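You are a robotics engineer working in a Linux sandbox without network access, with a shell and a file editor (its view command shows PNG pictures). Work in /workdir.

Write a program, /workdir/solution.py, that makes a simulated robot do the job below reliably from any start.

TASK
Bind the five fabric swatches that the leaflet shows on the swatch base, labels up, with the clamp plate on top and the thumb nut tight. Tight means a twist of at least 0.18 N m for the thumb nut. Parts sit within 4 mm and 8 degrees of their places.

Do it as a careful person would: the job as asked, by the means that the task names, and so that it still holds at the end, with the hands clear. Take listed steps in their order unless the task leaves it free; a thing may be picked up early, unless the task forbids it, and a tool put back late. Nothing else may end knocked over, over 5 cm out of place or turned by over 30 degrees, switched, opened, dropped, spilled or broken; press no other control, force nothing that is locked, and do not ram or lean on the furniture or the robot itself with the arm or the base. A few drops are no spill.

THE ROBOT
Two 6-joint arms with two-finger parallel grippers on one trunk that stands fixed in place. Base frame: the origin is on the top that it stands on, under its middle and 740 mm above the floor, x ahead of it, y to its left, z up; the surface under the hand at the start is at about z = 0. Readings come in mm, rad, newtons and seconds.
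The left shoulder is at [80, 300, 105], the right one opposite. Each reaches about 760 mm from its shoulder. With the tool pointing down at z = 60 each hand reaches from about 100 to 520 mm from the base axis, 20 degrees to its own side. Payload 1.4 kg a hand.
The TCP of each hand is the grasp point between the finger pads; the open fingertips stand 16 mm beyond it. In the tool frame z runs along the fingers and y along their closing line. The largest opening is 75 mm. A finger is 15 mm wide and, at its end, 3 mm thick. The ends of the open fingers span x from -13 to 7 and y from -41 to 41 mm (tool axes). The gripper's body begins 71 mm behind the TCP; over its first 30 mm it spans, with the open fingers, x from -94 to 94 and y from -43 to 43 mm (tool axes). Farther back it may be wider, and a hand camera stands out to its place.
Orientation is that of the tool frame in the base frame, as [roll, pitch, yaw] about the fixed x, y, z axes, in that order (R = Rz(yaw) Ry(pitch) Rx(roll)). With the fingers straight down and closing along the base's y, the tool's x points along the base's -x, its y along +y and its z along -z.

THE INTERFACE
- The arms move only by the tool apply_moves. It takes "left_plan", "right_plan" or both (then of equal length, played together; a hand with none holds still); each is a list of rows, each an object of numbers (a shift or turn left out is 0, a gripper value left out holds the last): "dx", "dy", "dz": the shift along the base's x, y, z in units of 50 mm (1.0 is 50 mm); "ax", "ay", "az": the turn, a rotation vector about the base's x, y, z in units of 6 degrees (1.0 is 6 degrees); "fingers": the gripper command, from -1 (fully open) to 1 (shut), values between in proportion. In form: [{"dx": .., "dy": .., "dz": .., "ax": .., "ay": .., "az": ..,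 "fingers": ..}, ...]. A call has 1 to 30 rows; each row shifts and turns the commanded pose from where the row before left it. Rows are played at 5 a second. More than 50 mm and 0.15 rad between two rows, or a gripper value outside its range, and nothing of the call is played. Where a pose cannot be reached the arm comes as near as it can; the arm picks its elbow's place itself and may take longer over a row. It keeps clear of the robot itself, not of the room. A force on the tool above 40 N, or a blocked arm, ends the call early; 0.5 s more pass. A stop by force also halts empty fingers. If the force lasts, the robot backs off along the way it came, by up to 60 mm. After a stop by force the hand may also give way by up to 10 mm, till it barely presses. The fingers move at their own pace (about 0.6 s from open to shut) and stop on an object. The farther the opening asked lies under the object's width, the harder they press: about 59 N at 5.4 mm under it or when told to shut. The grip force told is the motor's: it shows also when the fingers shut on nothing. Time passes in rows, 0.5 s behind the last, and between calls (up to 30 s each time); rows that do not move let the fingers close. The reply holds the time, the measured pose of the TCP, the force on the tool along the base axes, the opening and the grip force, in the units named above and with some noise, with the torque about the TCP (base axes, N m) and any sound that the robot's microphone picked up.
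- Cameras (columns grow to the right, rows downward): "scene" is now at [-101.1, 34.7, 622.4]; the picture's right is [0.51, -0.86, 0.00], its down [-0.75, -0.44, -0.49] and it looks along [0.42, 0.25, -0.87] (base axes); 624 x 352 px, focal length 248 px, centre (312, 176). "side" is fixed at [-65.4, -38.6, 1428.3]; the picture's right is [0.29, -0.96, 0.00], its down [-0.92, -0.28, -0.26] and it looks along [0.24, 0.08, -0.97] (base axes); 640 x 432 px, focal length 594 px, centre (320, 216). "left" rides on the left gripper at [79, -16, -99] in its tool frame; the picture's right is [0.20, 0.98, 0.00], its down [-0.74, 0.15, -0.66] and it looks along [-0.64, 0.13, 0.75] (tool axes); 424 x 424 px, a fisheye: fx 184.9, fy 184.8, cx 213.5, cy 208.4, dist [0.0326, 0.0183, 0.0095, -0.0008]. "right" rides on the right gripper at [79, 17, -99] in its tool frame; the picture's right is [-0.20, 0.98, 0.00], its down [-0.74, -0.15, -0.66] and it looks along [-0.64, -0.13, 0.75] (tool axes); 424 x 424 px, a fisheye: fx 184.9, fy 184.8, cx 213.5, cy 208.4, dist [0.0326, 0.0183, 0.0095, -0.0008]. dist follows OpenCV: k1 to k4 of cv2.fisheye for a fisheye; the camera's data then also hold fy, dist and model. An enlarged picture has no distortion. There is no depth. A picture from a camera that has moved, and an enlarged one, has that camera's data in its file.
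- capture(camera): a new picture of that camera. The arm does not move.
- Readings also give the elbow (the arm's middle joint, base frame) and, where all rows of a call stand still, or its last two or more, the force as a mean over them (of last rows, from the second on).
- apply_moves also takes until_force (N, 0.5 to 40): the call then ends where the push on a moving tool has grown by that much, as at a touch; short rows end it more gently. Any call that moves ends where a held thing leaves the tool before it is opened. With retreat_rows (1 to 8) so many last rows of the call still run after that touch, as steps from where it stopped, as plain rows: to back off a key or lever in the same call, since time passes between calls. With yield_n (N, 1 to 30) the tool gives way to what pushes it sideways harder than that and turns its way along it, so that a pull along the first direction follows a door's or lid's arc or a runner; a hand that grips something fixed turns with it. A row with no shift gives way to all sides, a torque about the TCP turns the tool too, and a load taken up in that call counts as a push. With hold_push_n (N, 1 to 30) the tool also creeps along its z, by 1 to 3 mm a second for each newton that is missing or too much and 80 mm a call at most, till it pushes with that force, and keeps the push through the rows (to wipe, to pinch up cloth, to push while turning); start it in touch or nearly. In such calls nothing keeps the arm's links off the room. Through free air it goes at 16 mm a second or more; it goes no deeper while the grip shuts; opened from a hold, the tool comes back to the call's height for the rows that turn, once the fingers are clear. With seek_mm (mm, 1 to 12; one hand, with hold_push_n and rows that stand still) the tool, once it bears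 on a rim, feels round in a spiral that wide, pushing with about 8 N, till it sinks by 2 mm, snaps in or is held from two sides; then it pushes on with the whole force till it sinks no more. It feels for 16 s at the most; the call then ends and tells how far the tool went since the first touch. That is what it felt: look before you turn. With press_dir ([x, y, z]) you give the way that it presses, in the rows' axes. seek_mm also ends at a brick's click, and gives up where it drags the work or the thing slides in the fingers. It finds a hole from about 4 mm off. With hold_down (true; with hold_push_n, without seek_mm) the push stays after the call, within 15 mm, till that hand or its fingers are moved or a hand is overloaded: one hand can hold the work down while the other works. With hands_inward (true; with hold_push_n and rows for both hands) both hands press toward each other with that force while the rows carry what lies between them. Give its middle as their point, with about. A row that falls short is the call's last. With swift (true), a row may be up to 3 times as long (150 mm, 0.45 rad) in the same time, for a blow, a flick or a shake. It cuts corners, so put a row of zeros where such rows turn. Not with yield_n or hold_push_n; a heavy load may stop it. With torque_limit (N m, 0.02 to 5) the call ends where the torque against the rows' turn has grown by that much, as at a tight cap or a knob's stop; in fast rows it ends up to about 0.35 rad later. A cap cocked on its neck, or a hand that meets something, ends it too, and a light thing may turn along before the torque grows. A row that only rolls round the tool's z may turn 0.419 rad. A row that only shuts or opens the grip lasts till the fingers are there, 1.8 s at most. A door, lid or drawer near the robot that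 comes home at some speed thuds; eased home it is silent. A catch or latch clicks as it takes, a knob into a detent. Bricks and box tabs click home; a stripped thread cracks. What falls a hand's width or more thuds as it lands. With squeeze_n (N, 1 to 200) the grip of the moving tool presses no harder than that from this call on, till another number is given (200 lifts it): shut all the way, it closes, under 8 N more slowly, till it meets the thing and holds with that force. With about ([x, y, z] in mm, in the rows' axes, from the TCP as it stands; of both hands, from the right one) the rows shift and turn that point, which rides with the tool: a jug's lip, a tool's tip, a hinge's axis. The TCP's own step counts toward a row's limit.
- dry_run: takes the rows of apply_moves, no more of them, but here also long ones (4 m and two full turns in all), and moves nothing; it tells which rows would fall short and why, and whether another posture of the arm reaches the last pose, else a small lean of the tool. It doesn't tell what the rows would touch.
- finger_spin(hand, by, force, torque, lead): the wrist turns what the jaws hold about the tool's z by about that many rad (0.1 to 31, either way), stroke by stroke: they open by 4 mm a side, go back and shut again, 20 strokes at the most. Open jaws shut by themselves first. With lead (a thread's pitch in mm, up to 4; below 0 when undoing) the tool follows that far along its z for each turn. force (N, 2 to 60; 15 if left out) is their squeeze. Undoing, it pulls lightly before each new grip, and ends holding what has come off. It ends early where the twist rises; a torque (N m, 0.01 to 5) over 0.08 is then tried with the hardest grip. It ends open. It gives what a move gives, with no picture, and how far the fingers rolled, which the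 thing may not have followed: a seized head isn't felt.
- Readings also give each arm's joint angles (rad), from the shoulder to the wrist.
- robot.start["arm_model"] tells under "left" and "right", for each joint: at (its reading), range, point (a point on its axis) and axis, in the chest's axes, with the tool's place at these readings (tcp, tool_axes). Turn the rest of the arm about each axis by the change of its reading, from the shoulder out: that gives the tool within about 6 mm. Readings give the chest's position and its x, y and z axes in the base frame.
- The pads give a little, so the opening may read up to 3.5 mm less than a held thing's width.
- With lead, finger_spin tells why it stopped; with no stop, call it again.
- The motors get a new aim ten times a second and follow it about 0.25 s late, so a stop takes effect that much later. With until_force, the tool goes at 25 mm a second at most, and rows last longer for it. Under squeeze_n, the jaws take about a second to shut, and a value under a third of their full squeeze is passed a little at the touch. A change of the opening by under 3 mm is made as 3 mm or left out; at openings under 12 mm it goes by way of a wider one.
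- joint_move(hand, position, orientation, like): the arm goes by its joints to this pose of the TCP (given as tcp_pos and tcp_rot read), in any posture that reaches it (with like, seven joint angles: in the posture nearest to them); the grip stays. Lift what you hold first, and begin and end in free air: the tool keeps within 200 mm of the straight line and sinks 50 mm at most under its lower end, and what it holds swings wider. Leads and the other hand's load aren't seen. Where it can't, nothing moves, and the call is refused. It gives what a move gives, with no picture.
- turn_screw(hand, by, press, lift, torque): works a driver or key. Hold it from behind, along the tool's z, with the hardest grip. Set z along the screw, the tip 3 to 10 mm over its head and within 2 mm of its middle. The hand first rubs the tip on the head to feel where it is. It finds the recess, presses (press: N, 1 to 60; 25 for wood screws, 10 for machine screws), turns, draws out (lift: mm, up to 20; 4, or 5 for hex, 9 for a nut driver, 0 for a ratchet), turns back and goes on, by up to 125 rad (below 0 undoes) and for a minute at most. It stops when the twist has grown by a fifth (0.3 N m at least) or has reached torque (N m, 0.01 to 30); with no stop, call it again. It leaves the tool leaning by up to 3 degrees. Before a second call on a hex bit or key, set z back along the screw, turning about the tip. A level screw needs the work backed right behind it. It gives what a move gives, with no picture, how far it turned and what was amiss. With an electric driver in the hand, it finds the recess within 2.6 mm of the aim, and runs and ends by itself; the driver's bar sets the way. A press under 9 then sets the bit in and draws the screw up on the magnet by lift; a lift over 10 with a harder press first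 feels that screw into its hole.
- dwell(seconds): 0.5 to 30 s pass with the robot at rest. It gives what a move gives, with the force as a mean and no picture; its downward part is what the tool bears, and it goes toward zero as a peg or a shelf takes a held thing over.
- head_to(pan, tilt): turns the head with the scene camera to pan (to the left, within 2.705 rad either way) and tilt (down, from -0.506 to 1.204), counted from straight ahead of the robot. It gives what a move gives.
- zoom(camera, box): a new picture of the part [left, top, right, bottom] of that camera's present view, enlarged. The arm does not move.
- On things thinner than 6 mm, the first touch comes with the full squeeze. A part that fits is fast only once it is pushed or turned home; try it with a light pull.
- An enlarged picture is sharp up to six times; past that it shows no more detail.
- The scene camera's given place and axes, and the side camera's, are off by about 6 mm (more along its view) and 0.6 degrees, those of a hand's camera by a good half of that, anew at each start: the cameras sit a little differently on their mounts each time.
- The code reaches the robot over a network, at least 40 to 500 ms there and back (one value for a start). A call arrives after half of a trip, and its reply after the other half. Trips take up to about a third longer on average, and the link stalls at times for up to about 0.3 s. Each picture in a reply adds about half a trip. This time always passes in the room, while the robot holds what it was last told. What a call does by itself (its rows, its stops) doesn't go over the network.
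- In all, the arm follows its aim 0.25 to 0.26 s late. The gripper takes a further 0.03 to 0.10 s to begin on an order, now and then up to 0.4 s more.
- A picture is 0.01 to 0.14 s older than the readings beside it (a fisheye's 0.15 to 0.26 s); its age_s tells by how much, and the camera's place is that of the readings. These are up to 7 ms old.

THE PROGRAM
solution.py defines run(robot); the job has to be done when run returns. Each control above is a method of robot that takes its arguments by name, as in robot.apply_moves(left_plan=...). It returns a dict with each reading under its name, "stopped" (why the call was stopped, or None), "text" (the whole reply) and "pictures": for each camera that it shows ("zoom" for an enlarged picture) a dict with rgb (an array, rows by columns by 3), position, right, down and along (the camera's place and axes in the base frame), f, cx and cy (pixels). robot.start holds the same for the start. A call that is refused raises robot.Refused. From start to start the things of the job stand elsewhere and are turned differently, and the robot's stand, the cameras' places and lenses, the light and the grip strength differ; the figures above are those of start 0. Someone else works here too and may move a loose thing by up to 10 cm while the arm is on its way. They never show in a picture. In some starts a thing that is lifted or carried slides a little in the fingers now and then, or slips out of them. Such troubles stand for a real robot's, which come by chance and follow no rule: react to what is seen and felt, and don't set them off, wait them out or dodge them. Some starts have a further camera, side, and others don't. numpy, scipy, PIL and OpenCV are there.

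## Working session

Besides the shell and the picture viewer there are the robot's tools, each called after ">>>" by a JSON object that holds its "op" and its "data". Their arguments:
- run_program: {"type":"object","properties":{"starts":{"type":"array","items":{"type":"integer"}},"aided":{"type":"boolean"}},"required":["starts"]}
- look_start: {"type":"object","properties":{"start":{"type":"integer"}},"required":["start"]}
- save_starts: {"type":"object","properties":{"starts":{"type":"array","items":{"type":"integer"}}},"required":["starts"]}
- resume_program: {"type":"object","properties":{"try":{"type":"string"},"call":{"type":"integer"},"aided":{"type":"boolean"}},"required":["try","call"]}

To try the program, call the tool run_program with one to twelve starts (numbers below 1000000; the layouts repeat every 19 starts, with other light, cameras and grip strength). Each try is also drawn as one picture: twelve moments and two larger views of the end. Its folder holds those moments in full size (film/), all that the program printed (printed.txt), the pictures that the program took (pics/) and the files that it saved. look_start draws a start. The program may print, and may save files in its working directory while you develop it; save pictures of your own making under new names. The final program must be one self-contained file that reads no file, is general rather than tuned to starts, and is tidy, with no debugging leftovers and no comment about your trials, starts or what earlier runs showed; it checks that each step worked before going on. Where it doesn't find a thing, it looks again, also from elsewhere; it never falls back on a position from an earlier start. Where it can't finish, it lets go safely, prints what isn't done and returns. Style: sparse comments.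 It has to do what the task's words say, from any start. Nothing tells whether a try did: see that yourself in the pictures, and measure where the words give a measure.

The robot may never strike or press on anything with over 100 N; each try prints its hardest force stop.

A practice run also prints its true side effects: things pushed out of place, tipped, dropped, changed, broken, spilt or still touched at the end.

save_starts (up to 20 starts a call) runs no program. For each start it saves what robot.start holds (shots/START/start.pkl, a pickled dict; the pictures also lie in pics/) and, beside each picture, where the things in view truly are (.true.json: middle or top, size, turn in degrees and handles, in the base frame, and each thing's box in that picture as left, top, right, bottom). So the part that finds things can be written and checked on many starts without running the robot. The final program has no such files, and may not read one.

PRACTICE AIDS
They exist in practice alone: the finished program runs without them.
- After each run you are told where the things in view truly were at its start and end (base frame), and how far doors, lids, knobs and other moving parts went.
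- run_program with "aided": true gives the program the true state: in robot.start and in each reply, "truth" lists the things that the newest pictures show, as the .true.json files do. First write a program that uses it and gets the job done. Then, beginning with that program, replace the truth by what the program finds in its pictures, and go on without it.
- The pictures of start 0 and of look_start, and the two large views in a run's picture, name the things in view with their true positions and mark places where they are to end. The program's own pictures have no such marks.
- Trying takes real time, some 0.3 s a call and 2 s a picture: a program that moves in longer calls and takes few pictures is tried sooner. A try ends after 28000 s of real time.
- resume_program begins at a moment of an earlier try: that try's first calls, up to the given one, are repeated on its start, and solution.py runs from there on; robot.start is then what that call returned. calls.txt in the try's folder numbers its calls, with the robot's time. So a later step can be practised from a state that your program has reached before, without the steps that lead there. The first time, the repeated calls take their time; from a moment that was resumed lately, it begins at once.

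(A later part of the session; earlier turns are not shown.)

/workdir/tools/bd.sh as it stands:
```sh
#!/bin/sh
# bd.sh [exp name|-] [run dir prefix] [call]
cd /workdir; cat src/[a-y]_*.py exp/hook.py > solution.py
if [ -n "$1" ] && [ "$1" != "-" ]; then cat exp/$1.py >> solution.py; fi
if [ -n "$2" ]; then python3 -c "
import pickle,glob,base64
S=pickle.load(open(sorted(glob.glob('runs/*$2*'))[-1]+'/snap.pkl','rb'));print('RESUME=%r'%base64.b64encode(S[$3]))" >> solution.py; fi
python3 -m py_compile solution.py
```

```bash
cd /workdir; cat src/f_plan.py
```

```text
# ---------------------------------------------------------------- planning

HOVER = 55.0
LEAST_SLACK = 0.05
NUT_OPENING = 46.0
PUSH_OPENING = 20.0
PARK = np.array([-1.4, 0, 1.68, 1.46, 1.57, 0])
SPOTS = np.array([flat(*spot) for spot in np.random.default_rng(2).uniform((60, -390, -math.pi), (480, 390, math.pi), (7000, 3))])


def grip(x, yaw, tilt, floor, lean=0):
    """The tool's pose in a thing's frame, with the pads about at x and the fingertips just over that height."""
    T = hand_pose((0, 0, 0), yaw, tilt * DEG) @ pose(R=rot((lean * DEG, 0, 0)))
    pads = apply(T, PADS)
    return shifted(T, (x - pads[0], -pads[1], floor - apply(T, TIPS)[:, 2].min()))


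def grips(name, floor):
    """All ways to hold a part, what each costs, and which of them can set it on the posts."""
    if name == "nut":
        slants = [(tilt, 0) for tilt in (0, 18, -18, 33, -33)] + list(itertools.product((-14, -33), (12, -12)))
        ways = [(0, yaw, *slant) for yaw in np.arange(0, 360, 20) * DEG for slant in slants]
    else:
        end = THINGS[name].hi[0]
        places = [15] + ([-5, 35] if name == "plate" else [-5, *np.linspace(45, end - 20, int(end / 45))])
        ways = [(x, yaw, tilt, 0) for x in places for yaw in (0, math.pi) for tilt in (0, 12, -12, 24, -24, 35, -35)]
    poses = np.array([grip(x, yaw, tilt, floor, lean) for x, yaw, tilt, lean in ways])
    x, _, tilt, lean = np.array(ways).T
    return poses, 0.004 * abs(tilt) + 0.05 * abs(lean), tilt == 0 if name == "nut" else (x == 15) & (abs(tilt) < 30)


def pushes(name):
    """Poses of the tool, in a part's frame, with the fingertips just behind one of its ends, and the way that they push."""
    for turn in np.arange(0, 360, 30 if name == "nut" else 180) * DEG:
        end = -THINGS[name].hi[0] if math.cos(turn) < 0 else THINGS[name].lo[0]
        for yaw, tilt in ((math.pi, 0), (math.pi, -15), (math.pi, 12), (0, 33), (0, 24), (math.pi, -30)):
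            yield flat(0, 0, turn) @ grip(end - 18, yaw, tilt, 4.5), flat(0, 0, turn)[:3, 0]


def handles(count):
    """Ways to hold the base with that many parts on it: by both posts, or by the parts."""
    if count < 2:
        return [grip(15, s * math.pi / 2, tilt, BASE_TOP + 16) for tilt in (0, 12, -12, 24, -24, 35, -35, 45) for s in (1, -1)]
    floor = BASE_TOP + max(2, THICK * (count - 2.5))
    return [grip(15, yaw, tilt, floor) for tilt in (0, 12, -12, 24, -24, 35, -35, 45) for yaw in (0, math.pi)]


def aside(name, hand, G):
    """Where a part is held, in the base's frame, for the camera to see its holes and the posts together."""
    eye = (G @ LENS[hand])[:3, 3]
    if name == "nut":
        return (G[:3, :3] @ (0, 24 * SIDE[hand], 0)) * (1, 1, 0) + (0, 0, 97)
    return np.array([-10, -48 * np.sign(eye[1]), 97])


class Planner:
    """Finds grips, places and routes that the arms reach without touching anything else."""

    def __init__(self, world, reaches):
        self.world, self.reaches, self.random = world, reaches, np.random.default_rng(1)
        self.barred = []

    @contextlib.contextmanager
    def trying(self, hand, T):
        """Bars a pose of the tool from later plans if the work there fails."""
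        try:
            yield
        except Failed:
            self.barred.append((hand, T))
            raise

    def obstacles(self, ignore=()):
        world = self.world
        solids = FOOT_PLATES + PEDESTALS + MAST + [hull(apply(world.leaflet, LEAFLET)) - (0, 0, 0, 12)]
        return solids + [solid for name in world.known() if name not in ignore and world.holder[name] not in SIDE
                         for solid in world.solids(name)]

    def clearance(self, hand, q, width, solids, load=None):
        """For each set of joint angles, how far the arm and its load stay from the solids, from the table and from the robot."""
        shapes = self.world.arm_shapes(hand, q, width)
        if load is not None:
            shapes.append((THINGS[load[0]].shape, shapes[-1][1] @ load[1]))
        points = np.concatenate([apply(T, shape.skin) for shape, T in shapes[2:]], -2)
        gap = np.full(len(q), 50.0)
        for solid in solids:
            near = distance(solid, points[:, ::12]).min(-1) < 130
            if near.any():
                gap[near] = np.minimum(gap[near], distance(solid, points[near]).min(-1))
        outer = np.concatenate([apply(T, shape.skin) for shape, T in shapes[4:]], -2)
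        own = [distance(shape.solid, apply(np.linalg.inv(T), outer)).min(-1) for shape, T in shapes[:2]]
        return gap, points[..., 2].min(-1), np.min(own + [distance(solid, points).min(-1) - 12 for solid in MAST], 0)

    def quality(self, hand, poses):
        """How easily the arm takes all the poses along the first axis; below zero where it does not."""
        return np.minimum(slack(self.world.joints(hand, np.asarray(poses))).min(0), 0.3) - LEAST_SLACK

    def ease(self, hand, T):
        """How easily the arm comes down to one pose or to each of many."""
        return self.quality(hand, [T, shifted(T, (0, 0, HOVER))])

    def opening(self, hand, T, ignore, spare=5, width=None):
        """The opening with which the hand can come down to T, with that much room to spare by the robot's body; or None."""
        if any(hand == other and norm(T[:3, 3] - B[:3, 3]) < 12 and norm(rotvec(T @ inv(B))) < 0.15 for other, B in self.barred):
            return None
        stops = [(0, 0, z) for z in (HOVER, 25, 10, 0)] + [spare * np.array([x, y, -0.5]) for x, y in ((1, 0), (0, 1), (-1, 0), (0, -1))]
        q, solids = self.world.joints(hand, np.array([shifted(T, stop) for stop in stops])), self.obstacles(ignore)
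        if slack(q).min() > 0:
            narrow = NUT_OPENING if "nut" in ignore else 50 if "base" in ignore and len(ignore) < 3 else 65
            for width, margin in [(width, 2)] if width else [(OPEN, 4), (narrow, 2)]:
                gap, height, own = np.min(self.clearance(hand, q[:4], width, solids), 1)
                if gap > margin and height > -1:
                    return width if own > 30 or own > -36 and self.reaches(hand, q) else None
        return None

    def route(self, hand, goal):
        """Joint angles to pass on the way to the goal."""
        world, start = self.world, self.world.q[hand]
        name, other = world.held(hand), next(h for h in SIDE if h != hand)
        load = (name, world.own(name)) if name else None
        solids = self.obstacles() + world.arm_solids(other, world.q[other], world.width[other])

        def room(q):
            gap, height, own = self.clearance(hand, q, world.width[hand], solids, load)
            return np.min([gap, height - 12, own], 0)

        def length(a, b):
            return norm((a - b) * (330, 300, 250, 150, 150, 70))

        ends = room(np.array([start, goal]))

        def clear(a, b):
            q = np.linspace(a, b, int(length(a, b) / 16) + 2)
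            wanted = np.minimum(ends[0] - 3 + length(q, start) / 6, ends[1] - 3 + length(q, goal) / 6)
            return bool((room(q) >= np.minimum(wanted, 16)).all())

        if clear(start, goal):
            return [start, goal]
        vias = start + self.random.uniform(-0.15, 1.15, (1500, 1)) * (goal - start)
        vias += self.random.normal(size=vias.shape) * self.random.uniform(0, 0.7, (1500, 1)) * (0.7, 0.6, 0.5, 0, 0, 1.2)
        vias[:, 3] = np.mean([q[1:4].sum() for q in (start, goal)]) - vias[:, 1] - vias[:, 2]
        vias[:, 3] = np.minimum(vias[:, 3], Q_MAX[3] - 0.06)
        vias = vias[(slack(vias) > 0.04) & (world.tool(hand, vias)[:, 2, 3] > 55)]
        order = np.argsort(length(vias, start) + length(vias, goal))
        vias = vias[order[np.unique((np.linspace(0, 1, 220) ** 2 * (len(order) - 1)).astype(int))]]
        heads, tails = [], []
        for via in vias[room(vias) > 16]:
            ahead, behind = clear(start, via), clear(via, goal)
            if ahead and behind:
                return [start, via, goal]
            pairs = [(via, tail) for tail in tails] if ahead else [(head, via) for head in heads] if behind else []
            for a, b in sorted(pairs, key=lambda pair: length(*pair))[:2]:
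                if clear(a, b):
                    return [start, a, b, goal]
            heads += [via] * ahead
            tails += [via] * behind
        raise Failed("there is no free way for the arm")

    def binding_quality(self, name, hand, G):
        """How easily a part held by the grip G is set on the posts, and how it is best turned for that."""
        base, best = self.world.pose("base"), (-1, None)
        for seat in seats(name):
            stops = [aside(name, hand, seat @ G), (0, 0, 104), (0, 0, level(name))]
            poses = [base @ shifted(seat @ G, stop) for stop in stops]
            best = max(best, (self.quality(hand, poses), seat, poses), key=lambda entry: entry[0])
        if best[0] > 0:
            q, solids = self.world.joints(hand, np.array(best[2])), self.obstacles(["base"] + self.world.stack())
            if np.min(self.clearance(hand, q, OPEN, solids, (name, inv(G)))) < 3:
                return -1, None
        return best[:2]

    def loose(self):
        return [name for name in ORDER + ["nut"] if self.world.holder.get(name, "lost") is None]

    def spots(self, name, shunned):
        """Poses at which a part may be put down, what they cost, and for each other loose part whether it is in the way."""
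        thing, others = THINGS[name], [other for other in self.loose() if other != name]
        poses = SPOTS @ pose(-thing.middle * (1, 1, 0))
        points = apply(poses, thing.footprint)
        inside = (abs(points[..., 1]).max(-1) < 440) & (points[..., 0].min(-1) > 0)
        poses, points = poses[inside], points[inside]

        def gap(solids):
            return np.min([distance(solid, points).min(-1) for solid in solids], 0)

        room = gap(self.obstacles([name] + others) + (shunned or []))
        poses, points, room = poses[room > 10], points[room > 10], room[room > 10]
        blocked = {}
        for other in others:
            near = gap(self.world.solids(other))
            blocked[other] = near < 10
            room = np.where(near < 10, room, np.minimum(room, near))
        count = sum(blocked.values(), np.zeros(len(poses)))
        costs = 1.6 * count if shunned is None else np.where(count, np.inf, 0)
        return poses, costs + 0.02 * np.maximum(35 - room, 0), blocked

    def carry(self, name, shunned=None):
        """The next carry on a part's way to the posts: part, hand, grip, and the spot to put it (None for the posts).

        It may be a carry that gets another part out of the way. Given a list of shunned solids, the part is
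        only put down, clear of them.
        """
        world, now = self.world, self.world.pose(name)
        held, direct = world.holder[name], shunned is None
        if name == "nut" and world.own(name)[2, 2] * (-1 if held else 1) < math.cos(41 * DEG):
            return name, *self.roll(shunned or [])
        G, tilts, binding = grips(name, 3.5 if world.propped(name) else 1.0 if name == "nut" else 0.0)
        if held:
            G, tilts, binding = np.vstack([G, [inv(world.own(name))]]), np.r_[tilts, 0], np.r_[binding, False]
        hands, ways = np.repeat(list(SIDE), len(G)), np.vstack([G, G])

        def price(quality):
            return np.where(quality > 0, (2.5 * (0.25 - quality).T + np.tile(tilts, 2)).T, np.inf)

        spots, extra, blocked = self.spots(name, shunned)
        places = np.vstack([spots, [now]])
        costs = price(np.array([self.ease(hand, places @ way) for hand, way in zip(hands, ways)]))
        costs, first = costs[:, :-1], costs[:, -1]
        if held:
            first = np.where((hands == held) & (np.arange(len(ways)) % len(G) == len(G) - 1), 0, np.inf)
        else:
            for spare in (6, 3, 0):
                widths = [cost < np.inf and self.opening(hand, now @ way, [name], spare) for cost, hand, way in zip(first, hands, ways)]
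                if any(widths):
                    break
            else:
                raise HemmedIn(name)
            first = first + [0 if width == OPEN else 0.3 if width else np.inf for width in widths]
        final = price(np.array([self.binding_quality(name, hand, way)[0] if useful else -1
                                for hand, way, useful in zip(hands, ways, np.tile(binding, 2))]))
        away = 0.0006 * norm(spots[:, :3, 3] - now[:3, 3]) + extra
        for _ in range(400):
            togo = final
            for _ in range(3):
                onward = np.minimum((1 + costs + togo[:, None]).min(0, initial=np.inf), np.inf if direct and not held else 9)
                togo = np.minimum(final, (costs + onward + extra).min(1, initial=np.inf))
            relays = first[:, None] + costs + away + onward
            i = (first + final).argmin()
            if direct and first[i] + final[i] < relays.min(initial=np.inf):
                return name, hands[i], ways[i], None
            if relays.min(initial=np.inf) == np.inf:
                break
            i, j = np.unravel_index(relays.argmin(), relays.shape)
            blockers = [other for other in blocked if blocked[other][j]]
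            pair = [i] + [(costs[:, j] + togo).argmin()] * int(onward[j] < 9)
            bad = [k for k in pair if not self.opening(hands[k], spots[j] @ ways[k], [name] + blockers)]
            costs[bad, j] = np.inf
            if bad:
                extra[j] += 0.05
                away[j] += 0.05
            elif not blockers:
                return name, hands[i], ways[i], spots[j]
            elif not held:
                return self.carry(blockers[0], [placed(THINGS[name].solids[0], spots[j]) - (0, 0, 0, 12)])
            else:
                costs[:, j] = np.inf
        self.barred.clear()
        raise Failed(f"there is no place for the {name} part")

    def roll(self, shunned):
        """A carry that tips the nut toward standing on its hub: hand, grip and the pose in which to let it go."""
        world, now = self.world, self.world.pose("nut")
        held, (x, y, z) = world.holder["nut"], apply(now, (0, 0, 9))
        if held:
            takes = [(held, inv(world.own("nut")))]
        else:
            on_rim = slope(now) < 140 * DEG
            yaws = math.atan2(now[1, 2], now[0, 2]) + np.arange(0, 360, 180 if on_rim else 20) * DEG
            takes = [(hand, inv(now) @ shifted(grip(0, yaw, tilt, z - (8 if on_rim else 4)), (x, y, 0)))
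                     for hand in SIDE for yaw in yaws for tilt in (42, -33, 30, -22, 12, 0)]
        options = []
        for (hand, G), tilt in itertools.product(takes, (44, -33, 0)):
            T, ease = grip(0, 0, tilt, 0) @ inv(G), 0.1 if held else self.ease(hand, now @ G)
            angle = slope(T) / DEG
            if ease > 0 and (angle < 32 or 80 < angle < 108 or angle > 170):
                low = np.min(apply(T, np.vstack([ring(0, 0, 8, 2)[0], ring(0, 4, 13, 2)[0], ring(0, NUT_HEIGHT, 13, 2)[0]]))[:, 2])
                options.append((angle - 40 * ease, hand, G, shifted(T, (0, 0, max(-low, 0.5)))))
        spots, costs, _ = self.spots("nut", shunned)
        costs += 0.002 * norm(spots[:, :3, 3] - now[:3, 3]) + self.random.uniform(0, 0.3, len(costs))
        for _, hand, G, T in sorted(options, key=lambda option: option[0]):
            if held or self.opening(hand, now @ G, ["nut"], 3):
                ease = self.ease(hand, spots @ T @ G)
                for j in np.argsort(np.where(ease > 0, costs - 2.5 * ease, np.inf))[:30]:
                    if costs[j] < np.inf and self.opening(hand, spots[j] @ T @ G, ["nut"]):
                        return hand, G, spots[j] @ T
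        raise Failed("there is no room to turn the nut over") if held else HemmedIn("nut")

    def push(self, name):
        """How to push a part to where a hand can get round it: the hand, its pose in the part's frame, and its shift."""
        world, now, thing = self.world, self.world.pose(name), THINGS[name]
        solids, spots = self.obstacles([name]), apply(now, thing.footprint)
        if slope(now) > 41 * DEG:
            x, y, z = apply(now, thing.middle)
            now = flat(x, y, 0, max(z - 13, 0))
        ways = now @ grips(name, 3.5)[0]
        for length, (G, way) in itertools.product((20, 45, 75, 115), pushes(name)):
            way = now[:3, :3] @ way * (1, 1, 0)
            path = spots + np.linspace(0, length + 15, 7)[:, None, None] * way
            gaps = np.array([distance(solid, path).min(-1) for solid in solids])
            if (gaps < np.minimum(gaps[:, :1] - 4, 5)).any() or abs(path[-1, :, 1]).max() > 520 or path[-1, :, 0].min() < 0:
                continue
            stops = [shifted(now @ G, far * way) for far in np.linspace(0, length + 25, 5)]
            for hand in SIDE:
                if all(self.opening(hand, T, [name], 0, PUSH_OPENING) for T in stops) and any(
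                        self.ease(other, T) > 0 and self.opening(other, T, [name]) for T in shifted(ways, length * way) for other in SIDE):
                    return hand, inv(world.pose(name)) @ stops[0], (length + 25) * way
        self.barred.clear()
        raise Failed(f"no hand can take the {name} part or push it free")

    def arc(self, hand, G):
        """The widest run of turns about the threaded post, clockwise and through zero, that a tool at G can make."""
        world, yaws = self.world, np.arange(240, -241, -4) * DEG
        q = world.joints(hand, np.array([world.pose("base") @ flat(0, 0, yaw) @ G for yaw in yaws]))
        free = slack(q) > 0.04
        if free.any():
            free[free] = np.min(self.clearance(hand, q[free], NUT_OPENING, self.obstacles(["base"] + world.stack())), 0) > 6
        runs = [yaws[list(run)] for ok, run in itertools.groupby(range(len(yaws)), free.__getitem__) if ok]
        return min(runs, key=lambda run: abs(run).min(), default=yaws[:0])

    def turner(self):
        """The hand that can turn the nut farthest in a stroke, its grip in the base's frame, and its arc."""
        base, options = self.world.pose("base"), []
        for hand in SIDE:
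            x, y, _ = base[:3, 3] - shoulder(hand)
            G = grip(0, math.atan2(y, x) - heading(base), 0, self.world.own("nut")[2, 3] + 3.5)
            yaws = self.arc(hand, G)
            there = norm((self.world.tool(hand) - base @ G)[:3, 3]) < 40
            options.append((len(yaws) * (1 + 0.3 * there), hand, G, yaws))
        merit, *best = max(options, key=lambda option: option[0])
        if merit < 12:
            raise Failed("no hand has room to turn the nut")
        return best

    def workable(self, T, reach):
        """Whether a hand has room to turn the nut with the base at T."""
        post = apply(T, (0, 0, 100))
        near = any(230 < norm((post - shoulder(hand))[:2]) < reach for hand in SIDE)
        return near and distance(hull(apply(self.world.leaflet, LEAFLET)), post) > 100

    def shift(self):
        """The least shift of the base that makes it workable: hand, grip, goal, the parts in the way, the swept solid."""
        world, thing = self.world, THINGS["base"]
        now, stack = world.pose("base"), world.stack()
        loose = self.loose()
        steps = itertools.product(np.arange(-240, 241, 12), np.arange(-240, 241, 12), np.arange(-36, 37, 9) * DEG)
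        goals = [(math.hypot(x, y) + 130 * abs(turn), flat(now[0, 3] + x, now[1, 3] + y, heading(now) + turn)) for x, y, turn in steps]
        goals = sorted((goal for goal in goals if any(
            240 < norm(goal[1][:2, 3] - shoulder(hand)[:2]) < 376 for hand in SIDE)), key=lambda goal: goal[0])[:2500]
        options = []
        fixed = self.obstacles(["base"] + stack + loose)
        for cost, goal in goals:
            if options and cost > min(option[0] for option in options) + 40:
                break
            path = apply(np.array([between(now, goal, t) for t in np.linspace(0, 1, 9)]), thing.footprint)

            def gaps(solids):
                return np.min([distance(solid, path).min(-1) for solid in solids], 0)

            gap = gaps(fixed)
            if gap.min() < min(14, gap[0] - 1) or gap[-1] < 14 or abs(path[..., 1]).max() > max(450, abs(path[0, :, 1]).max()):
                continue
            blockers = []
            for name in loose:
                gap = gaps(world.solids(name))
                if gap.min() < min(8, gap[0] - 1) or gap[-1] < min(24, gap[0] - 2):
                    blockers.append(name)
            if self.workable(goal, 380):
                options.append((cost + 90 * len(blockers), goal, blockers, path))
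        for _, goal, blockers, path in sorted(options, key=lambda option: option[0]):
            for G, hand in itertools.product(handles(len(stack)), SIDE):
                ends = [T @ G for T in (now, goal)]
                if self.quality(hand, ends + [shifted(T, (0, 0, 62)) for T in ends]) > 0 and all(
                        self.opening(hand, T, ["base"] + stack) for T in ends):
                    swept = path.reshape(-1, 3)
                    return hand, G, goal, blockers, hull(np.vstack([swept - (0, 0, 10), swept + (0, 0, 20)])) - (0, 0, 0, 14)
        self.barred.clear()
        raise Failed("the base cannot be brought within reach")
```

```bash
cd /workdir; sed -n 1,330p src/g_job.py
```

```text
# ---------------------------------------------------------------- the job

TWIST = 0.33
LOOKOUTS = [(0.0, 0.15, 0.0), (0.75, 0.2, 0.6), (-0.5, 0.0, -1.0), (-1.0, -0.15, 0.0), (1.2, 0.0, 0.0), (0.3, 0.35, -0.9),
            (-0.3, 0.35, 0.9), (0.4, -0.3, 1.9), (-0.6, -0.3, -1.9)]
CATCH = np.exp(-(norm(OFFSETS[:, None] - OFFSETS) / 1.2) ** 4)


class Job:
    def __init__(self, robot):
        self.world = World()
        self.body = Body(robot, self.world)
        self.planner = Planner(self.world, self.body.reaches)
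        self.troubles = Failed, robot.Refused
        self.fallen = {}
        self.bias = {}
        self.drag = [0.1]
        self.searches = 0
        self.tight = False

    # ------------------------------------------------------------ looking

    def missing(self):
        return [name for name in ["base"] + ORDER + ["nut"] if name not in self.world.holder]

    def todo(self):
        return [name for name in ORDER + ["nut"] if name not in self.world.stack()]

    def lose(self, name):
        self.fallen[name] = self.world.pose(name)
        self.world.forget(name)

    def study(self, views):
        """Checks the known things against the views and looks for the others. Returns those that were seen."""
        world = self.world
        verdict = world.fit(views, THINGS)
        doubted = {name: world.pose(name) for name in verdict if not verdict[name] and world.holder[name] is None}
        for name in doubted:
            world.forget(name)
        sought = [name for name in THINGS if name not in world.holder]
        if sought:
            TopView(world, views).find(self.fallen, lambda points: self.body.close_up(views[0].camera, points))
        seen = [name for name in verdict if verdict[name]] + [name for name in sought if name in world.holder]
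        for name, T in doubted.items():
            if name not in seen:
                world.put(name, T)
        return seen

    def look(self, hand):
        seen = self.study([self.body.view(hand)])
        for name in seen:
            self.count_if_seated(name)
        return seen

    def count_if_seated(self, name):
        """Counts a part to the stack if it has come down on the posts by itself."""
        if name not in self.todo()[:1] or not self.world.propped(name) or "base" not in self.world.holder:
            return
        for seat in seats(name):
            off = inv(self.world.pose("base")) @ self.world.pose(name) @ seat
            z = np.clip(off[2, 3], level(name), POSTS[0][1] - 2) if name == "nut" else level(name)
            if norm(off[:3, 3] - (0, 0, z)) < 3.5 and norm(rotvec(off)) < (12 if name == "nut" else 5) * DEG:
                self.world.put(name, pose((0, 0, z)), "base")
                self.fallen.pop(name, None)
                return

    def reconsider(self, name, hand):
        """Tries all the ways in which a fallen part can lie about where it was seen. Returns whether one is borne out."""
        world, thing, T = self.world, THINGS[name], self.world.pose(name)
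        top = apply(T, thing.middle) + (0, 0, thing.middle[2])
        world.forget(name)
        view = self.body.view(hand)
        world.fit([view], THINGS)
        judge = TopView(world, [self.body.close_up(hand, [top]) if name == "nut" else view])
        if not judge.confirm(name, [T, *judge.poses(name, top, heading(T), True)]):
            return False
        self.count_if_seated(name)
        return True

    def inspect(self, hand, names, points):
        """Measures things closely. Returns whether all of them are about where they were thought to be."""
        riders = [part for part in self.world.stack() if "base" in names and part not in names]
        verdict = self.world.fit([self.body.close_up(hand, points)], names + riders, names)
        return all(verdict.get(name) for name in names)

    def overview(self):
        """Looks over the table with the head's camera, in enlarged tiles."""
        world, body = self.world, self.body
        body.note(body.robot.head_to(pan=0.2 * math.sin(2 * self.searches), tilt=0.95))
        whole = body.view("scene")
        if world.leaflet is None:
            world.leaflet = find_leaflet(world, whole)
        pixels = whole.project(apply(inv(world.eye(whole)), corners((0, -650, 0), (680, 750, 0))))
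        lo, hi = np.clip([pixels.min(0), pixels.max(0)], 0, whole.size)
        tile = (hi - lo) / (3, 2)
        starts = [lo + tile * k for k in itertools.product(range(3), range(2))]
        self.study([body.view("scene", [*np.maximum(a - 5, 0), *np.minimum(a + tile + 5, whole.size)]) for a in starts])

    def prepare(self):
        """Finds the fingertips in the hands' pictures and swings both arms out of the head's view."""
        world, body = self.world, self.body
        for hand in SIDE:
            body.view(hand)
            tips = np.vstack([points for points, _, _ in jaw_edges()])
            any(world.fit([body.close_up(hand, apply(world.tool(hand), tips))], [hand]).get(hand) for _ in range(3))
        body.move({hand: body.swing(hand, [world.q[hand], np.r_[world.q[hand][0], PARK[1:]], PARK]) for hand in SIDE}, 3)

    def lookouts(self, hands):
        """Hands and joint angles to look from: first over the places where parts fell, then all over the table."""
        stands = []
        for name in set(self.fallen) & set(self.missing()):
            hand = min(hands, key=lambda hand: norm(self.fallen[name][:3, 3] - shoulder(hand)))
            x, y, _ = apply(self.fallen[name], THINGS[name].middle) - shoulder(hand)
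            lean = np.clip((math.hypot(x, y) - 280) / 264, -0.3, 0.45)
            stands += [((-SIDE[hand] * math.atan2(y, x), lean, roll), hand) for roll in (0, 1.4, -1.4)]
        for (turn, lean, roll), hand in stands + list(itertools.product(LOOKOUTS, hands)):
            turn += 0.2 * math.sin(2 * self.searches)
            yield hand, np.array([turn, lean, 1.68 - lean, 1.46, 1.57, roll])

    def search(self):
        """Looks from one place after another until the base and all parts have been found."""
        world = self.world
        free = [hand for hand in SIDE if not world.held(hand)]
        for hand in free:
            if self.fallen and abs(world.q[hand] - PARK).max() > 0.1:
                self.rise(hand, 150)
                self.look(hand)
                if not self.missing():
                    return
            self.go(hand, PARK)
        self.overview()
        for hand, q in self.lookouts(free) if world.leaflet is not None else []:
            if not self.missing():
                break
            try:
                self.go(hand, q)
            except Failed:
                continue
            self.look(hand)
        self.searches = self.searches + 1 if self.missing() or world.leaflet is None else 0
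        if self.searches:
            raise Failed("not found: " + ", ".join(self.missing() or ["leaflet"]))

    # ------------------------------------------------------------ moving

    def go(self, hand, q):
        world = self.world
        if abs(world.q[hand] - q).max() < 0.03:
            return
        for other in SIDE:
            if other != hand and q is not PARK and not world.held(other):
                self.go(other, PARK)
        self.body.follow(hand, self.planner.route(hand, q))

    def travel(self, hand, T):
        q = self.world.joints(hand, T)
        if slack(q) < 0:
            raise FellShort("a pose is out of reach")
        self.go(hand, q)

    def rise(self, hand, height):
        """Lifts the tool straight up to a height, or as far toward it as the arm can."""
        T = self.world.tool(hand)
        for up in np.arange(height - T[2, 3], 2, -5):
            if slack(self.world.joints(hand, shifted(T, (0, 0, up)))) > 0.01:
                self.body.trim = np.zeros(3)
                with contextlib.suppress(FellShort):
                    self.body.line(hand, shifted(T, (0, 0, up)), 10)
                return

    def holds(self, hand, name):
        return abs(self.world.width[hand] - (2 * THINGS[name].hi[1] - 1.2)) < 3.5

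    def by_posts(self, points):
        """Whether any of the points is close to the posts, as seen from above."""
        return "base" in self.world.holder and norm((points - apply(self.world.pose("base"), (15, 0, 0)))[..., :2]).min() < 60

    # ------------------------------------------------------------ taking and putting down

    def approach(self, name, hand, G, hover, width=None):
        """Brings the open hand round a thing, by the grip G, looking at it twice on the way."""
        world, body = self.world, self.body
        before, pads = world.pose(name), apply(G, PADS)
        spots = np.clip(pads + corners((-45, -45, -20), (45, 45, 0)), THINGS[name].lo, THINGS[name].hi)

        def check(seen):
            if world.holder.get(name):
                raise Failed(f"the {name} part is on the stack already")
            if not seen:
                if name == "nut":
                    self.fallen[name] = before
                world.forget(name)
                raise Failed(f"the {name} part is not where it was")
            self.keep_turn(name, before)
            goal = world.pose(name) @ G
            if norm((goal - world.tool(hand))[:2, 3]) > 30 or norm(rotvec(goal @ inv(world.tool(hand)))) > 0.22:
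                raise Failed(f"the {name} part has been moved")
            return goal

        body.fingers(hand, OPEN)
        self.travel(hand, shifted(before @ G, (0, 0, hover)))
        world.loosen(name)
        if name in self.fallen and (name == "nut" or world.propped(name)):
            goal = check(self.reconsider(name, hand))
        else:
            goal = check(name in self.look(hand) or self.inspect(hand, [name], apply(before, spots)))
        width = self.planner.opening(hand, goal, [name] + world.stack() * (name == "base"), 0, width)
        if not width:
            raise Failed(f"there is no room round the {name} part")
        low = hover if name == "base" else 22
        body.line(hand, shifted(goal, (0, 0, low)))
        world.loosen(name, 0.4 if world.propped(name) else 0.7)
        goal = check(self.inspect(hand, [name], apply(world.pose(name), spots)) or name in self.look(hand))
        if norm((goal - world.tool(hand))[:2, 3]) > 12:
            raise Failed(f"the {name} part has been moved")
        if width < OPEN:
            body.fingers(hand, width)
        error = body.steer(hand, goal, [low - 4, *np.arange(low - 9, 8, -12), 8, 4, 0], PADS)
        if norm(error) > 2.5:
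            error = body.steer(hand, goal, (18, 14, 11, 8, 4, 0), PADS)
        if norm(error) > 4.5:
            raise Failed(f"the hand does not get round the {name} part")

    def keep_turn(self, name, before):
        """Of the turns that leave a part as it is, takes the one nearest to an earlier pose."""
        T = self.world.pose(name)
        seat = min(seats(name), key=lambda seat: abs(wrap(heading(T @ seat) - heading(before))))
        if name == "nut":
            seat = flat(0, 0, heading(inv(T) @ before))
        self.world.relabel(name, seat)

    def take(self, name, hand, G):
        world, body = self.world, self.body
        self.approach(name, hand, G, HOVER)
        body.fingers(hand, 0, squeeze_n=200)
        if not self.holds(hand, name):
            raise Failed(f"the grip missed the {name} part")
        T, propped = world.pose(name), world.propped(name)
        off = inv(world.tool(hand)) @ T @ G
        world.put(name, twist(np.r_[off[:3, 3], rotvec(off)] * (1, 0, 1, 0, 1, 0)) @ inv(G), hand)
        self.fallen.pop(name, None)
        height = world.tool(hand)[2, 3] + HOVER - 5
        if propped and self.by_posts(apply(T, THINGS[name].footprint)):
            height = max(height, 122)
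            if slope(T) < 15 * DEG:
                body.line(hand, flat(T[0, 3], T[1, 3], heading(T), T[2, 3] + 4) @ inv(world.own(name)), 3)
        self.rise(hand, height)
        if not self.holds(hand, name):
            raise Failed(f"the {name} part slipped out")

    def put_down(self, name, hand, spot):
        world, body = self.world, self.body
        self.travel(hand, shifted(spot @ inv(world.own(name)), (0, 0, HOVER - 10)))
        world.loosen(name)
        self.look(hand)
        goal, points = spot @ inv(world.own(name)), apply(spot, THINGS[name].footprint)
        goal = shifted(goal, (0, 0, max(0, -apply(goal, TIPS)[:, 2].min())))
        width = self.planner.opening(hand, goal, [name], 0)
        if not width or min(distance(solid, points).min() for solid in self.planner.obstacles()) < 2:
            raise Failed("the place is no longer free")
        error = body.steer(hand, goal, (20, 12, 6, 2, -1), PADS)
        if error[2] < -7:
            raise Failed(f"the {name} part does not come down on the table")
        T = world.pose(name)
        body.fingers(hand, width)
        if slope(spot) > DEG:
            self.lose(name)
        else:
            world.put(name, flat(T[0, 3], T[1, 3], heading(T)))
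        self.rise(hand, goal[2, 3] + HOVER)

    def push(self, name):
        """Pushes a part along with the fingertips."""
        world, body = self.world, self.body
        try:
            hand, G, shift = self.planner.push(name)
        except Failed:
            self.lose(name)
            raise
        with self.planner.trying(hand, world.pose(name) @ G):
            self.approach(name, hand, G, HOVER, PUSH_OPENING)
            start = world.pose(name) @ G
            self.lose(name)
            for share in (1, 1 - 8 / norm(shift)):
                body.line(hand, shifted(start, share * shift), 4)
        self.rise(hand, start[2, 3] + HOVER)

    def shift_base(self):
        """Slides the base to where a hand can work over its posts, after clearing its way."""
        world, body = self.world, self.body
        hand, G, goal, blockers, swept = self.planner.shift()
        if blockers:
            return self.carry(blockers[0], [swept])
        with self.planner.trying(hand, world.pose("base") @ G):
            self.approach("base", hand, G, 62)
            if abs(body.fingers(hand, 0, squeeze_n=200) - (55 if len(world.stack()) > 1 else 36)) > 4:
                raise Failed("the grip missed the base")
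        start = world.pose("base")
        held, trim = inv(start) @ world.tool(hand), body.trim
        n = math.ceil(max(norm((goal - start)[:3, 3]) / 6, abs(wrap(heading(goal) - heading(start))) / 0.03, 1))
        try:
            body.move({hand: [shifted(body.as_read(hand, between(start, goal, k / n) @ G), body.trim) for k in range(1, n + 1)]})
            for _ in range(2):
                lag = (goal @ held - world.tool(hand))[:3, 3] * (1, 1, 0)
                if norm(lag) > 4:
                    body.trim = body.trim + lag * min(1, 12 / norm(lag))
                    body.line(hand, goal @ G, 4)
        finally:
            T = world.tool(hand) @ inv(held)
            world.put("base", flat(T[0, 3], T[1, 3], heading(T)))
        body.trim = trim
        body.line(hand, world.pose("base") @ G, 4, 1)
        body.fingers(hand, OPEN)
        self.rise(hand, G[2, 3] + 62)
        self.look(hand)

    # ------------------------------------------------------------ binding

    def over(self, name, offset, yaw=0.0):
        """The tool's pose that puts a held part at an offset in the base's frame."""
        return self.world.pose("base") @ flat(offset[0], offset[1], yaw, offset[2]) @ inv(self.world.own(name))

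    def offset(self, name):
        return (inv(self.world.pose("base")) @ self.world.pose(name))[:3, 3]

    def post_points(self):
        top = BASE_TOP + THICK * len(self.world.stack())
        return apply(self.world.pose("base"), corners((-25, -34, top - 10), (45, 34, POSTS[0][1])))
```

```bash
cd /workdir; sed -n 331,640p src/g_job.py
```

```text
    def sight(self, name, hand):
        """Holds the part beside the posts and measures both in one picture."""
        world = self.world
        for attempt in range(5):
            quality, seat = self.planner.binding_quality(name, hand, inv(world.own(name)))
            if quality < -0.03:
                break
            world.relabel(name, inv(seat))
            beside = aside(name, hand, inv(world.own(name))) + (6 * attempt, 0, 0)
            way = world.pose("base")[:3, 3] - shoulder(hand)
            self.travel(hand, shifted(self.over(name, beside), (-0.02 * way[1], 0.02 * way[0], 6)))
            before = world.pose("base")
            world.loosen("base", 0.5 + attempt / 2)
            world.loosen(name, 1 + attempt)
            if "base" not in self.look(hand) and attempt > 0:
                self.rise(hand, 200)
                if "base" not in self.look(hand):
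                    world.forget("base")
                    self.search()
                continue
            if norm((world.pose("base") - before)[:3, 3]) > 15 or abs(wrap(heading(world.pose("base")) - heading(before))) > 0.15:
                continue
            self.body.line(hand, self.over(name, beside), rest=3)
            world.loosen("base", 0.25)
            world.loosen(name, 0.5)
            holes = apply(world.pose(name), np.clip(corners((-20, -28, 0), (45, 28, 14)), THINGS[name].lo, THINGS[name].hi))
            if self.inspect(hand, ["base", name], np.vstack([self.post_points(), holes])):
                return
        raise Failed(f"the {name} part cannot be lined up with the posts")

    def press(self, name, hand, offset, yaw):
        """Presses the part lightly on a post whose top is at the offset. Returns how far it sinks below that top."""
        for depth in (5, 7.5, 10):
            self.body.line(hand, self.over(name, offset - (0, 0, depth), yaw), 2, 1)
            sunk = offset[2] - self.offset(name)[2]
            if sunk > 5 or depth - sunk > 3.6:
                break
        return sunk

    def peck(self, name, hand, post, offset, yaw=0.0):
        """Tries the part on a post at an offset. Returns where it came down and how far it sank."""
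        body, offset = self.body, offset + (0, 0, POSTS[post][1])
        hole, goal = self.world.own(name)[:3, 3], self.over(name, offset, yaw)
        heights = (7, 5.5, 4, 2.5) if post else (12, 9, 6.5, 4.5, 3)
        for attempt in range(4):
            error = body.steer(hand, goal, heights[-4:] if attempt else heights, hole)
            if norm(error[:2]) < 0.55 + 0.2 * attempt:
                break
            body.trim += 0.7 * error * (1, 1, 0)
        before = self.offset(name)
        sunk = self.press(name, hand, offset, yaw)
        return (before + self.offset(name)) * (0.5, 0.5, 0), sunk

    def thread(self, name, hand, tries):
        """Feels for the threaded post with the part's hole, at the likeliest place first. Returns whether it went on."""
        self.body.line(hand, self.over(name, (0, 0, 101)))
        way = hand, self.world.own(name)[0, 0] > 0
        bias = self.bias.get(way, np.zeros(3)) * (name != "nut")
        odds, needed = np.exp(-norm(OFFSETS - bias) / 0.8), 4.5
        if name == "nut":
            needed = self.peck(name, hand, 0, np.array([0, 4.0, 0]))[1] + 1.3
        for _ in range(tries):
            place, sunk = self.peck(name, hand, 0, OFFSETS[(CATCH @ odds).argmax()])
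            if sunk > needed:
                self.bias[way] = (bias + self.offset(name)) * (0.5, 0.5, 0)
                return True
            if name == "nut":
                needed = min(needed, sunk + 1.3)
            odds *= 1 - 0.95 * np.exp(-(norm(OFFSETS - place) / 1.3) ** 4)
        return False

    def centre(self, name, hand, side):
        """Leans the part's hole on the threaded post from four sides. Returns the offset in the middle."""
        middle = self.offset(name) * (1, 1, 0)
        for axis, way in enumerate(np.eye(3)[:2]):
            ends = []
            for push in (4.5 * side, -4.5 * side):
                self.body.line(hand, self.over(name, middle + push * way + (0, 0, POSTS[1][1] + 4)), 2, 1)
                ends.append(self.offset(name)[axis])
            middle[axis] = np.mean(ends)
        return middle

    def thread_second(self, name, hand):
        """Feels for the second post by turning a part that is on the threaded post. Returns whether it went on."""
        entry = self.offset(name) * (1, 1, 0)
        if self.press(name, hand, entry + (0, 0, POSTS[1][1]), 0) > 4:
            return True
        for side, share in ((1, 0.25), (-1, 0.25), (1, 0.7), (-1, 0)):
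            self.body.line(hand, self.over(name, self.offset(name) * (1, 1, 0) + (0, 0, POSTS[1][1] + 5)), 3, 0)
            middle = self.centre(name, hand, side)
            middle[0] += share * (entry[0] - middle[0])
            if any(self.peck(name, hand, 1, middle, side * turn * DEG)[1] > 4 for turn in (0.8, 2, 3.2, 4.4)):
                return True
        return False

    def lower(self, name, hand):
        """Leads a part that is on both posts down to the stack and leaves it there."""
        world, body, offset = self.world, self.body, self.offset(name) * (1, 1, 0)
        for depth in (1, 4, 7):
            body.line(hand, self.over(name, offset + (0, 0, level(name) - depth)), 4)
            if self.offset(name)[2] < level(name) + 0.5 * depth:
                break
        else:
            raise Failed(f"the {name} part sticks on the posts")
        body.fingers(hand, OPEN)
        world.put(name, pose((0, 0, level(name))), "base")
        self.rise(hand, 120)
        world.loosen("base", 0.5)
        if not self.inspect(hand, ["base", name], self.post_points()) and name not in self.look(hand):
            self.lose(name)
            raise Failed(f"the {name} part is not seen on the stack")

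    def bind(self, name, hand):
        for tries in (4, 7, 10):
            self.sight(name, hand)
            if self.thread(name, hand, tries):
                if name == "nut":
                    return self.start_nut(hand)
                if self.thread_second(name, hand):
                    return self.lower(name, hand)
            self.rise(hand, self.over(name, (0, 0, 101))[2, 3])
        raise Failed(f"the {name} part does not go onto the posts")

    def in_reach(self):
        return self.planner.workable(self.world.pose("base"), 405 if self.world.stack() else 387)

    def carry(self, name, shunned=None):
        if name != self.todo()[0] or not self.in_reach():
            shunned = shunned or []
        try:
            name, hand, G, spot = self.planner.carry(name, shunned)
        except HemmedIn as part:
            return self.push(str(part))
        if not self.world.held(hand):
            with self.planner.trying(hand, self.world.pose(name) @ G):
                self.take(name, hand, G)
        if spot is None:
            return self.bind(name, hand)
        with self.planner.trying(hand, spot @ G):
            self.put_down(name, hand, spot)

    # ------------------------------------------------------------ the nut

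    def turn(self, hand, G, start, end, step=0.12, **options):
        """Swings a tool that is at G in the base's frame about the threaded post. Returns the turn that it has got to."""
        body, base = self.body, self.world.pose("base")
        yaws = np.linspace(start, end, math.ceil(abs(end - start) / step) + 1)[1:].tolist() or [end]
        path = [shifted(body.as_read(hand, base @ flat(0, 0, yaw) @ G), body.trim) for yaw in yaws]
        stopped = body.play({hand: body.straight(hand, path[0], 10) + path[1:]}, **options)
        if stopped and "torque" not in stopped:
            raise Failed(stopped)
        return self.turned(hand, G, (start + end) / 2) if stopped else end

    def turned(self, hand, G, near=0.0):
        return near + wrap(heading(inv(self.world.pose("base")) @ self.world.tool(hand) @ inv(G)) - near)

    def start_nut(self, hand):
        """Turns the nut, which has just sunk onto the post, back a little and then into its thread."""
        world = self.world
        G = pose(self.offset("nut") - (0, 0, 2)) @ inv(world.own("nut"))
        world.put("nut", pose((0, 0, POSTS[0][1] - 3)), "base")
        yaws = self.planner.arc(hand, G)
        if len(yaws):
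            self.turn(hand, G, 0, yaws[0])
            self.turn(hand, G, yaws[0], yaws[-1], torque_limit=0.25)
        self.body.fingers(hand, NUT_OPENING)

    def see_nut(self, hand):
        """Measures where the post is and how far down the nut has come."""
        world = self.world
        for share in (0.4, 1.0):
            world.loosen("base", share)
            if self.inspect(hand, ["base", "nut"], self.post_points()):
                return
            self.rise(hand, 135)
            self.look(hand)
        if "base" in self.look(hand):
            self.lose("nut")
        else:
            world.forget("base")
        raise Failed("the nut is not seen on the post")

    def screw(self):
        """Turns the nut on by one stroke, and tightens it once it bears on the plate."""
        world, body = self.world, self.body
        hand, G, yaws = self.planner.turner()
        first, last = yaws[0], yaws[-1]
        if norm((world.tool(hand) - world.pose("base") @ G)[:3, 3]) < 10:
            self.turn(hand, G, self.turned(hand, G), first)
        else:
            body.fingers(hand, NUT_OPENING)
            self.travel(hand, world.pose("base") @ flat(0, 0, first, 30) @ G)
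        self.see_nut(hand)
        goal = world.pose("base") @ flat(0, 0, first) @ G
        gap = (world.tool(hand) - goal)[:3, 3]
        if norm(gap[:2]) > 15:
            raise Failed("the base has been moved")
        body.steer(hand, goal, (24, 18, 12, 7, 3, 0) if gap[2] > 10 else (2, 1, 0), PADS)
        body.fingers(hand, 0, squeeze_n=200)
        if not self.holds(hand, "nut"):
            raise Failed("the grip missed the nut")
        height, yaw = world.own("nut")[2, 3], first
        G = shifted(G, (0, 0, -2 if height > POSTS[0][1] - 4 else -0.5))
        if height > level("nut") + 0.3:
            yaw = self.turn(hand, G, first, last, 0.08, torque_limit=0.15)
        if yaw == last:
            self.drag.append(body.reply[hand + "_torque"][2])
        firm = yaw > last and self.tighten(hand, G, yaw, last)
        if firm and height > level("nut") + 3.8:
            self.turn(hand, G, self.turned(hand, G), first)
            raise Failed("the nut jams before it is down")
        body.fingers(hand, NUT_OPENING)
        world.put("nut", pose((0, 0, max(level("nut"), height - PITCH * (first - last) / (2 * math.pi)))), "base")
        if firm:
            self.rise(hand, 135)
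            self.see_nut(hand)
            self.tight = True

    def tighten(self, hand, G, yaw, last):
        """Turns on in small steps and feels the twist, less the wrist's own friction. Returns whether it is enough."""
        twist_felt, bearing = 0, 0
        while yaw > last:
            step = (4 if twist_felt > 0.1 else 10) * DEG
            yaw = self.turn(hand, G, yaw, max(yaw - step, last), 0.05)
            twist_felt = max(twist_felt, self.body.reply[hand + "_torque"][2] - np.median(self.drag))
            bearing += step * (twist_felt > 0.18)
            if twist_felt > (TWIST if bearing < 70 * DEG else 0.75 * TWIST):
                return True
        return False

    # ------------------------------------------------------------ the whole

    def step(self):
        world = self.world
        held = [name for name in map(world.held, SIDE) if name]
        propped = [name for name in self.planner.loose() if world.propped(name)]
        if held and "base" in world.holder:
            self.carry(held[0])
        elif self.missing() or world.leaflet is None:
            self.search()
        elif propped:
            self.carry(propped[0])
        elif not self.in_reach():
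            self.shift_base()
        elif self.todo():
            self.carry(self.todo()[0])
        else:
            self.screw()

    def recover(self):
        """After a failed step: notes what was lost, lets go of what is not carried, and lifts the hands clear."""
        world, body = self.world, self.body
        body.wait(0.6)
        for hand in SIDE:
            name, T = world.held(hand), world.tool(hand)
            if name and not self.holds(hand, name):
                self.lose(name)
            near = self.by_posts(apply(world.pose(name), THINGS[name].footprint) if world.held(hand) else T[:3, 3])
            if not world.held(hand) and world.width[hand] < 62:
                body.fingers(hand, 66)
            self.rise(hand, 122 if near else 75)

    def work(self):
        failures = 0
        self.prepare()
        for _ in range(120):
            if self.tight or failures > 30 or self.searches > 2:
                break
            try:
                self.step()
            except self.troubles as trouble:
                print(f"Trying again: {trouble}.")
                failures += 1
                with contextlib.suppress(*self.troubles):
                    self.recover()
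        for hand in SIDE:
            self.retire(hand)
        left = [f"the {name} part is not on the posts" for name in self.todo()] + ["the nut is not tight"] * (not self.tight)
        print("Not done: " + "; ".join(left) + "." if left else "Done: the swatches are bound and the nut is tight.")

    def retire(self, hand):
        """Puts down what the hand still holds and takes it away."""
        for _ in range(4):
            with contextlib.suppress(*self.troubles):
                self.recover()
                if self.world.held(hand):
                    self.carry(self.world.held(hand), [])
                return self.go(hand, PARK)


def run(robot):
    Job(robot).work()
```

```bash
cd /workdir; ls runs | tail -20; tools/bd.sh drop2 037_start67 507; tail -c 300 solution.py | head -c 100; cd exp; cat p1.py | head -40
```

```text
037_start71
037_start72
037_start73
038_start65
039_start65
040_start0
040_start1
040_start10
040_start2
040_start4
040_start5
040_start7
040_start8
041_start10
041_start2
041_start20
041_start27
041_start4
041_start7
042_start65
AAAAAAAAAAAAAAAAAAAAAAwH/IjqvXB6ESBsbGNoauasdQdng4NxI2hmrbQCFbTgZxW7WjvDo7nB0N20M8q9qyfFGYeGk8LAtdUWfrom dev import *
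def layout(i):
    T=pickle.load(open(f'/workdir/tmp/layout{i}.pkl','rb'));T=list(T.values()) if isinstance(T,dict) else T
    W=World();W.q={h:PARK.copy() for h in SIDE};W.width={h:75 for h in SIDE}
    for t in T:
        n=short(t['name'])
        if n in THINGS: W.put(n,truth_pose(t))
        if n=='leaflet': W.leaflet=flat(*t['centre'][:2],math.radians(t['yaw']+90))@pose((-96,0,0))
    return W
def gs(G): return 'x%d y%d t%d'%(G[0,3],(heading(G@pose(R=DOWN))/DEG),round(math.asin(G[2,0])/DEG))
def sim(W,verbose=False):
    P=Planner(W,lambda h,q:True);out=[];carries=0
    def travel(h,T):
        o=[x for x in SIDE if x!=h][0]
        if abs(W.q[o]-PARK).max()>.1: P.route(o,PARK);W.q[o]=PARK.copy()
        q=W.joints(h,T);r=P.route(h,q);W.q[h]=q
        if len(r)>2: out.append('~'*(len(r)-2))
    def carry(name,h,G,spot):
        travel(h,shifted(W.pose(name)@G,(0,0,HOVER)));W.put(name,inv(G),h);W.width[h]=56
        out.append('%s:%s(%s)'%(name[:2],h[0],gs(G)))
        if spot is None:
            _,seat=P.binding_quality(name,h,G);travel(h,W.pose('base')@shifted(seat@G,aside(name,h,seat@G)+(0,0,7)));W.put(name,pose((0,0,level(name))),'base');W.q[h]=W.joints(h,W.pose('base')@shifted(seat@G,(0,0,100)))
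        else:
            travel(h,shifted(spot@G,(0,0,HOVER)));W.put(name,spot);out.append('>(%d,%d,%d)'%(*spot[:2,3],heading(spot)/DEG))
        W.width[h]=75
    try:
      for it in range(30):
        todo=[n for n in ORDER+['nut'] if n not in W.stack()]
        if not todo: break
        if not P.workable(W.pose('base'),395):
            h,G,goal,bl,sw=P.shift()
            if bl: carry(*P.carry(bl[0],[sw]));carries+=1;continue
            travel(h,shifted(W.pose('base')@G,(0,0,62)));d=goal[:2,3]-W.pose('base')[:2,3];out.append('BASE:%s(%s) %d %d %d'%(h[0],gs(G),*d,wrap(heading(goal)-heading(W.pose('base')))/DEG));W.put('base',goal);W.q[h]=W.joints(h,shifted(goal@G,(0,0,62)));continue
        carry(*P.carry(todo[0]));carries+=1
    except Failed as e: out.append('FAILED %s'%e)
    return carries,out
if __name__=='__main__':
  for i in eval(sys.argv[1]):
    t=time.time();c,out=sim(layout(i));print(i,c,'%.0fs'%(time.time()-t),' '.join(out),flush=True)
```

>>> {"op": "resume_program", "data": {"try": "037_start67", "call": 507}}

```text
start 67: the program ran to its end; ended at 1898 s after 974 calls; force stops 0; side effects: sw nut on the floor; picture: runs/043_start67/film.png
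truly, at the start (base frame, mm): swatch base middle [344.0, 130.0, 44.0], turned -87.0 degrees; blue swatch middle [360.0, -193.0, 5.0], turned -89.0 degrees; green swatch middle [354.0, 230.0, 5.0], turned 90.0 degrees; orange swatch middle [206.0, 337.0, 5.0], turned -108.0 degrees; brown swatch middle [408.0, -30.0, 5.0], turned -86.0 degrees; cream swatch middle [440.0, 332.0, 5.0], turned 70.0 degrees; clamp plate middle [349.0, -308.0, 5.0], turned -144.0 degrees; thumb nut middle [566.0, -271.0, 7.0], turned 126.0 degrees; pink catalogue middle [404.0, -455.0, 9.0], turned -93.0 degrees; purple swatch middle [354.0, -120.0, 5.0], turned 90.0 degrees; grey swatch middle [354.0, 500.0, 5.0], turned 90.0 degrees; leaflet middle [623.0, -7.0, 133.0], turned -86.0 degrees; brown catalogue middle [414.0, 655.0, 9.0], turned -86.0 degrees
truly, at the end (base frame, mm): swatch base middle [301.0, 128.0, 44.0], turned -87.0 degrees; blue swatch middle [309.0, 129.0, 23.0], turned -87.0 degrees; green swatch middle [321.0, 128.0, 33.0], turned -87.0 degrees; orange swatch middle [334.0, 130.0, 43.0], turned -87.0 degrees; brown swatch middle [347.0, 130.0, 53.0], turned -87.0 degrees; cream swatch middle [358.0, 130.0, 63.0], turned -86.0 degrees; clamp plate middle [379.0, 131.0, 73.0], turned -88.0 degrees; thumb nut middle [-3255.0, -1520.0, -727.0], turned -164.0 degrees; grey swatch middle [354.0, 500.0, 5.0], turned 90.0 degrees; pink catalogue middle [404.0, -455.0, 9.0], turned -93.0 degrees; brown catalogue middle [414.0, 655.0, 9.0], turned -86.0 degrees
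T the nut part has been moved
T no hand can take the nut part or push it free
T no hand can take the nut part or push it free
T the nut part is not where it was
T the nut part is not where it was
{'nut': 3} todo ['nut']
END 6 calls 1481 pecks 0 0 real 1500 MB 507
```

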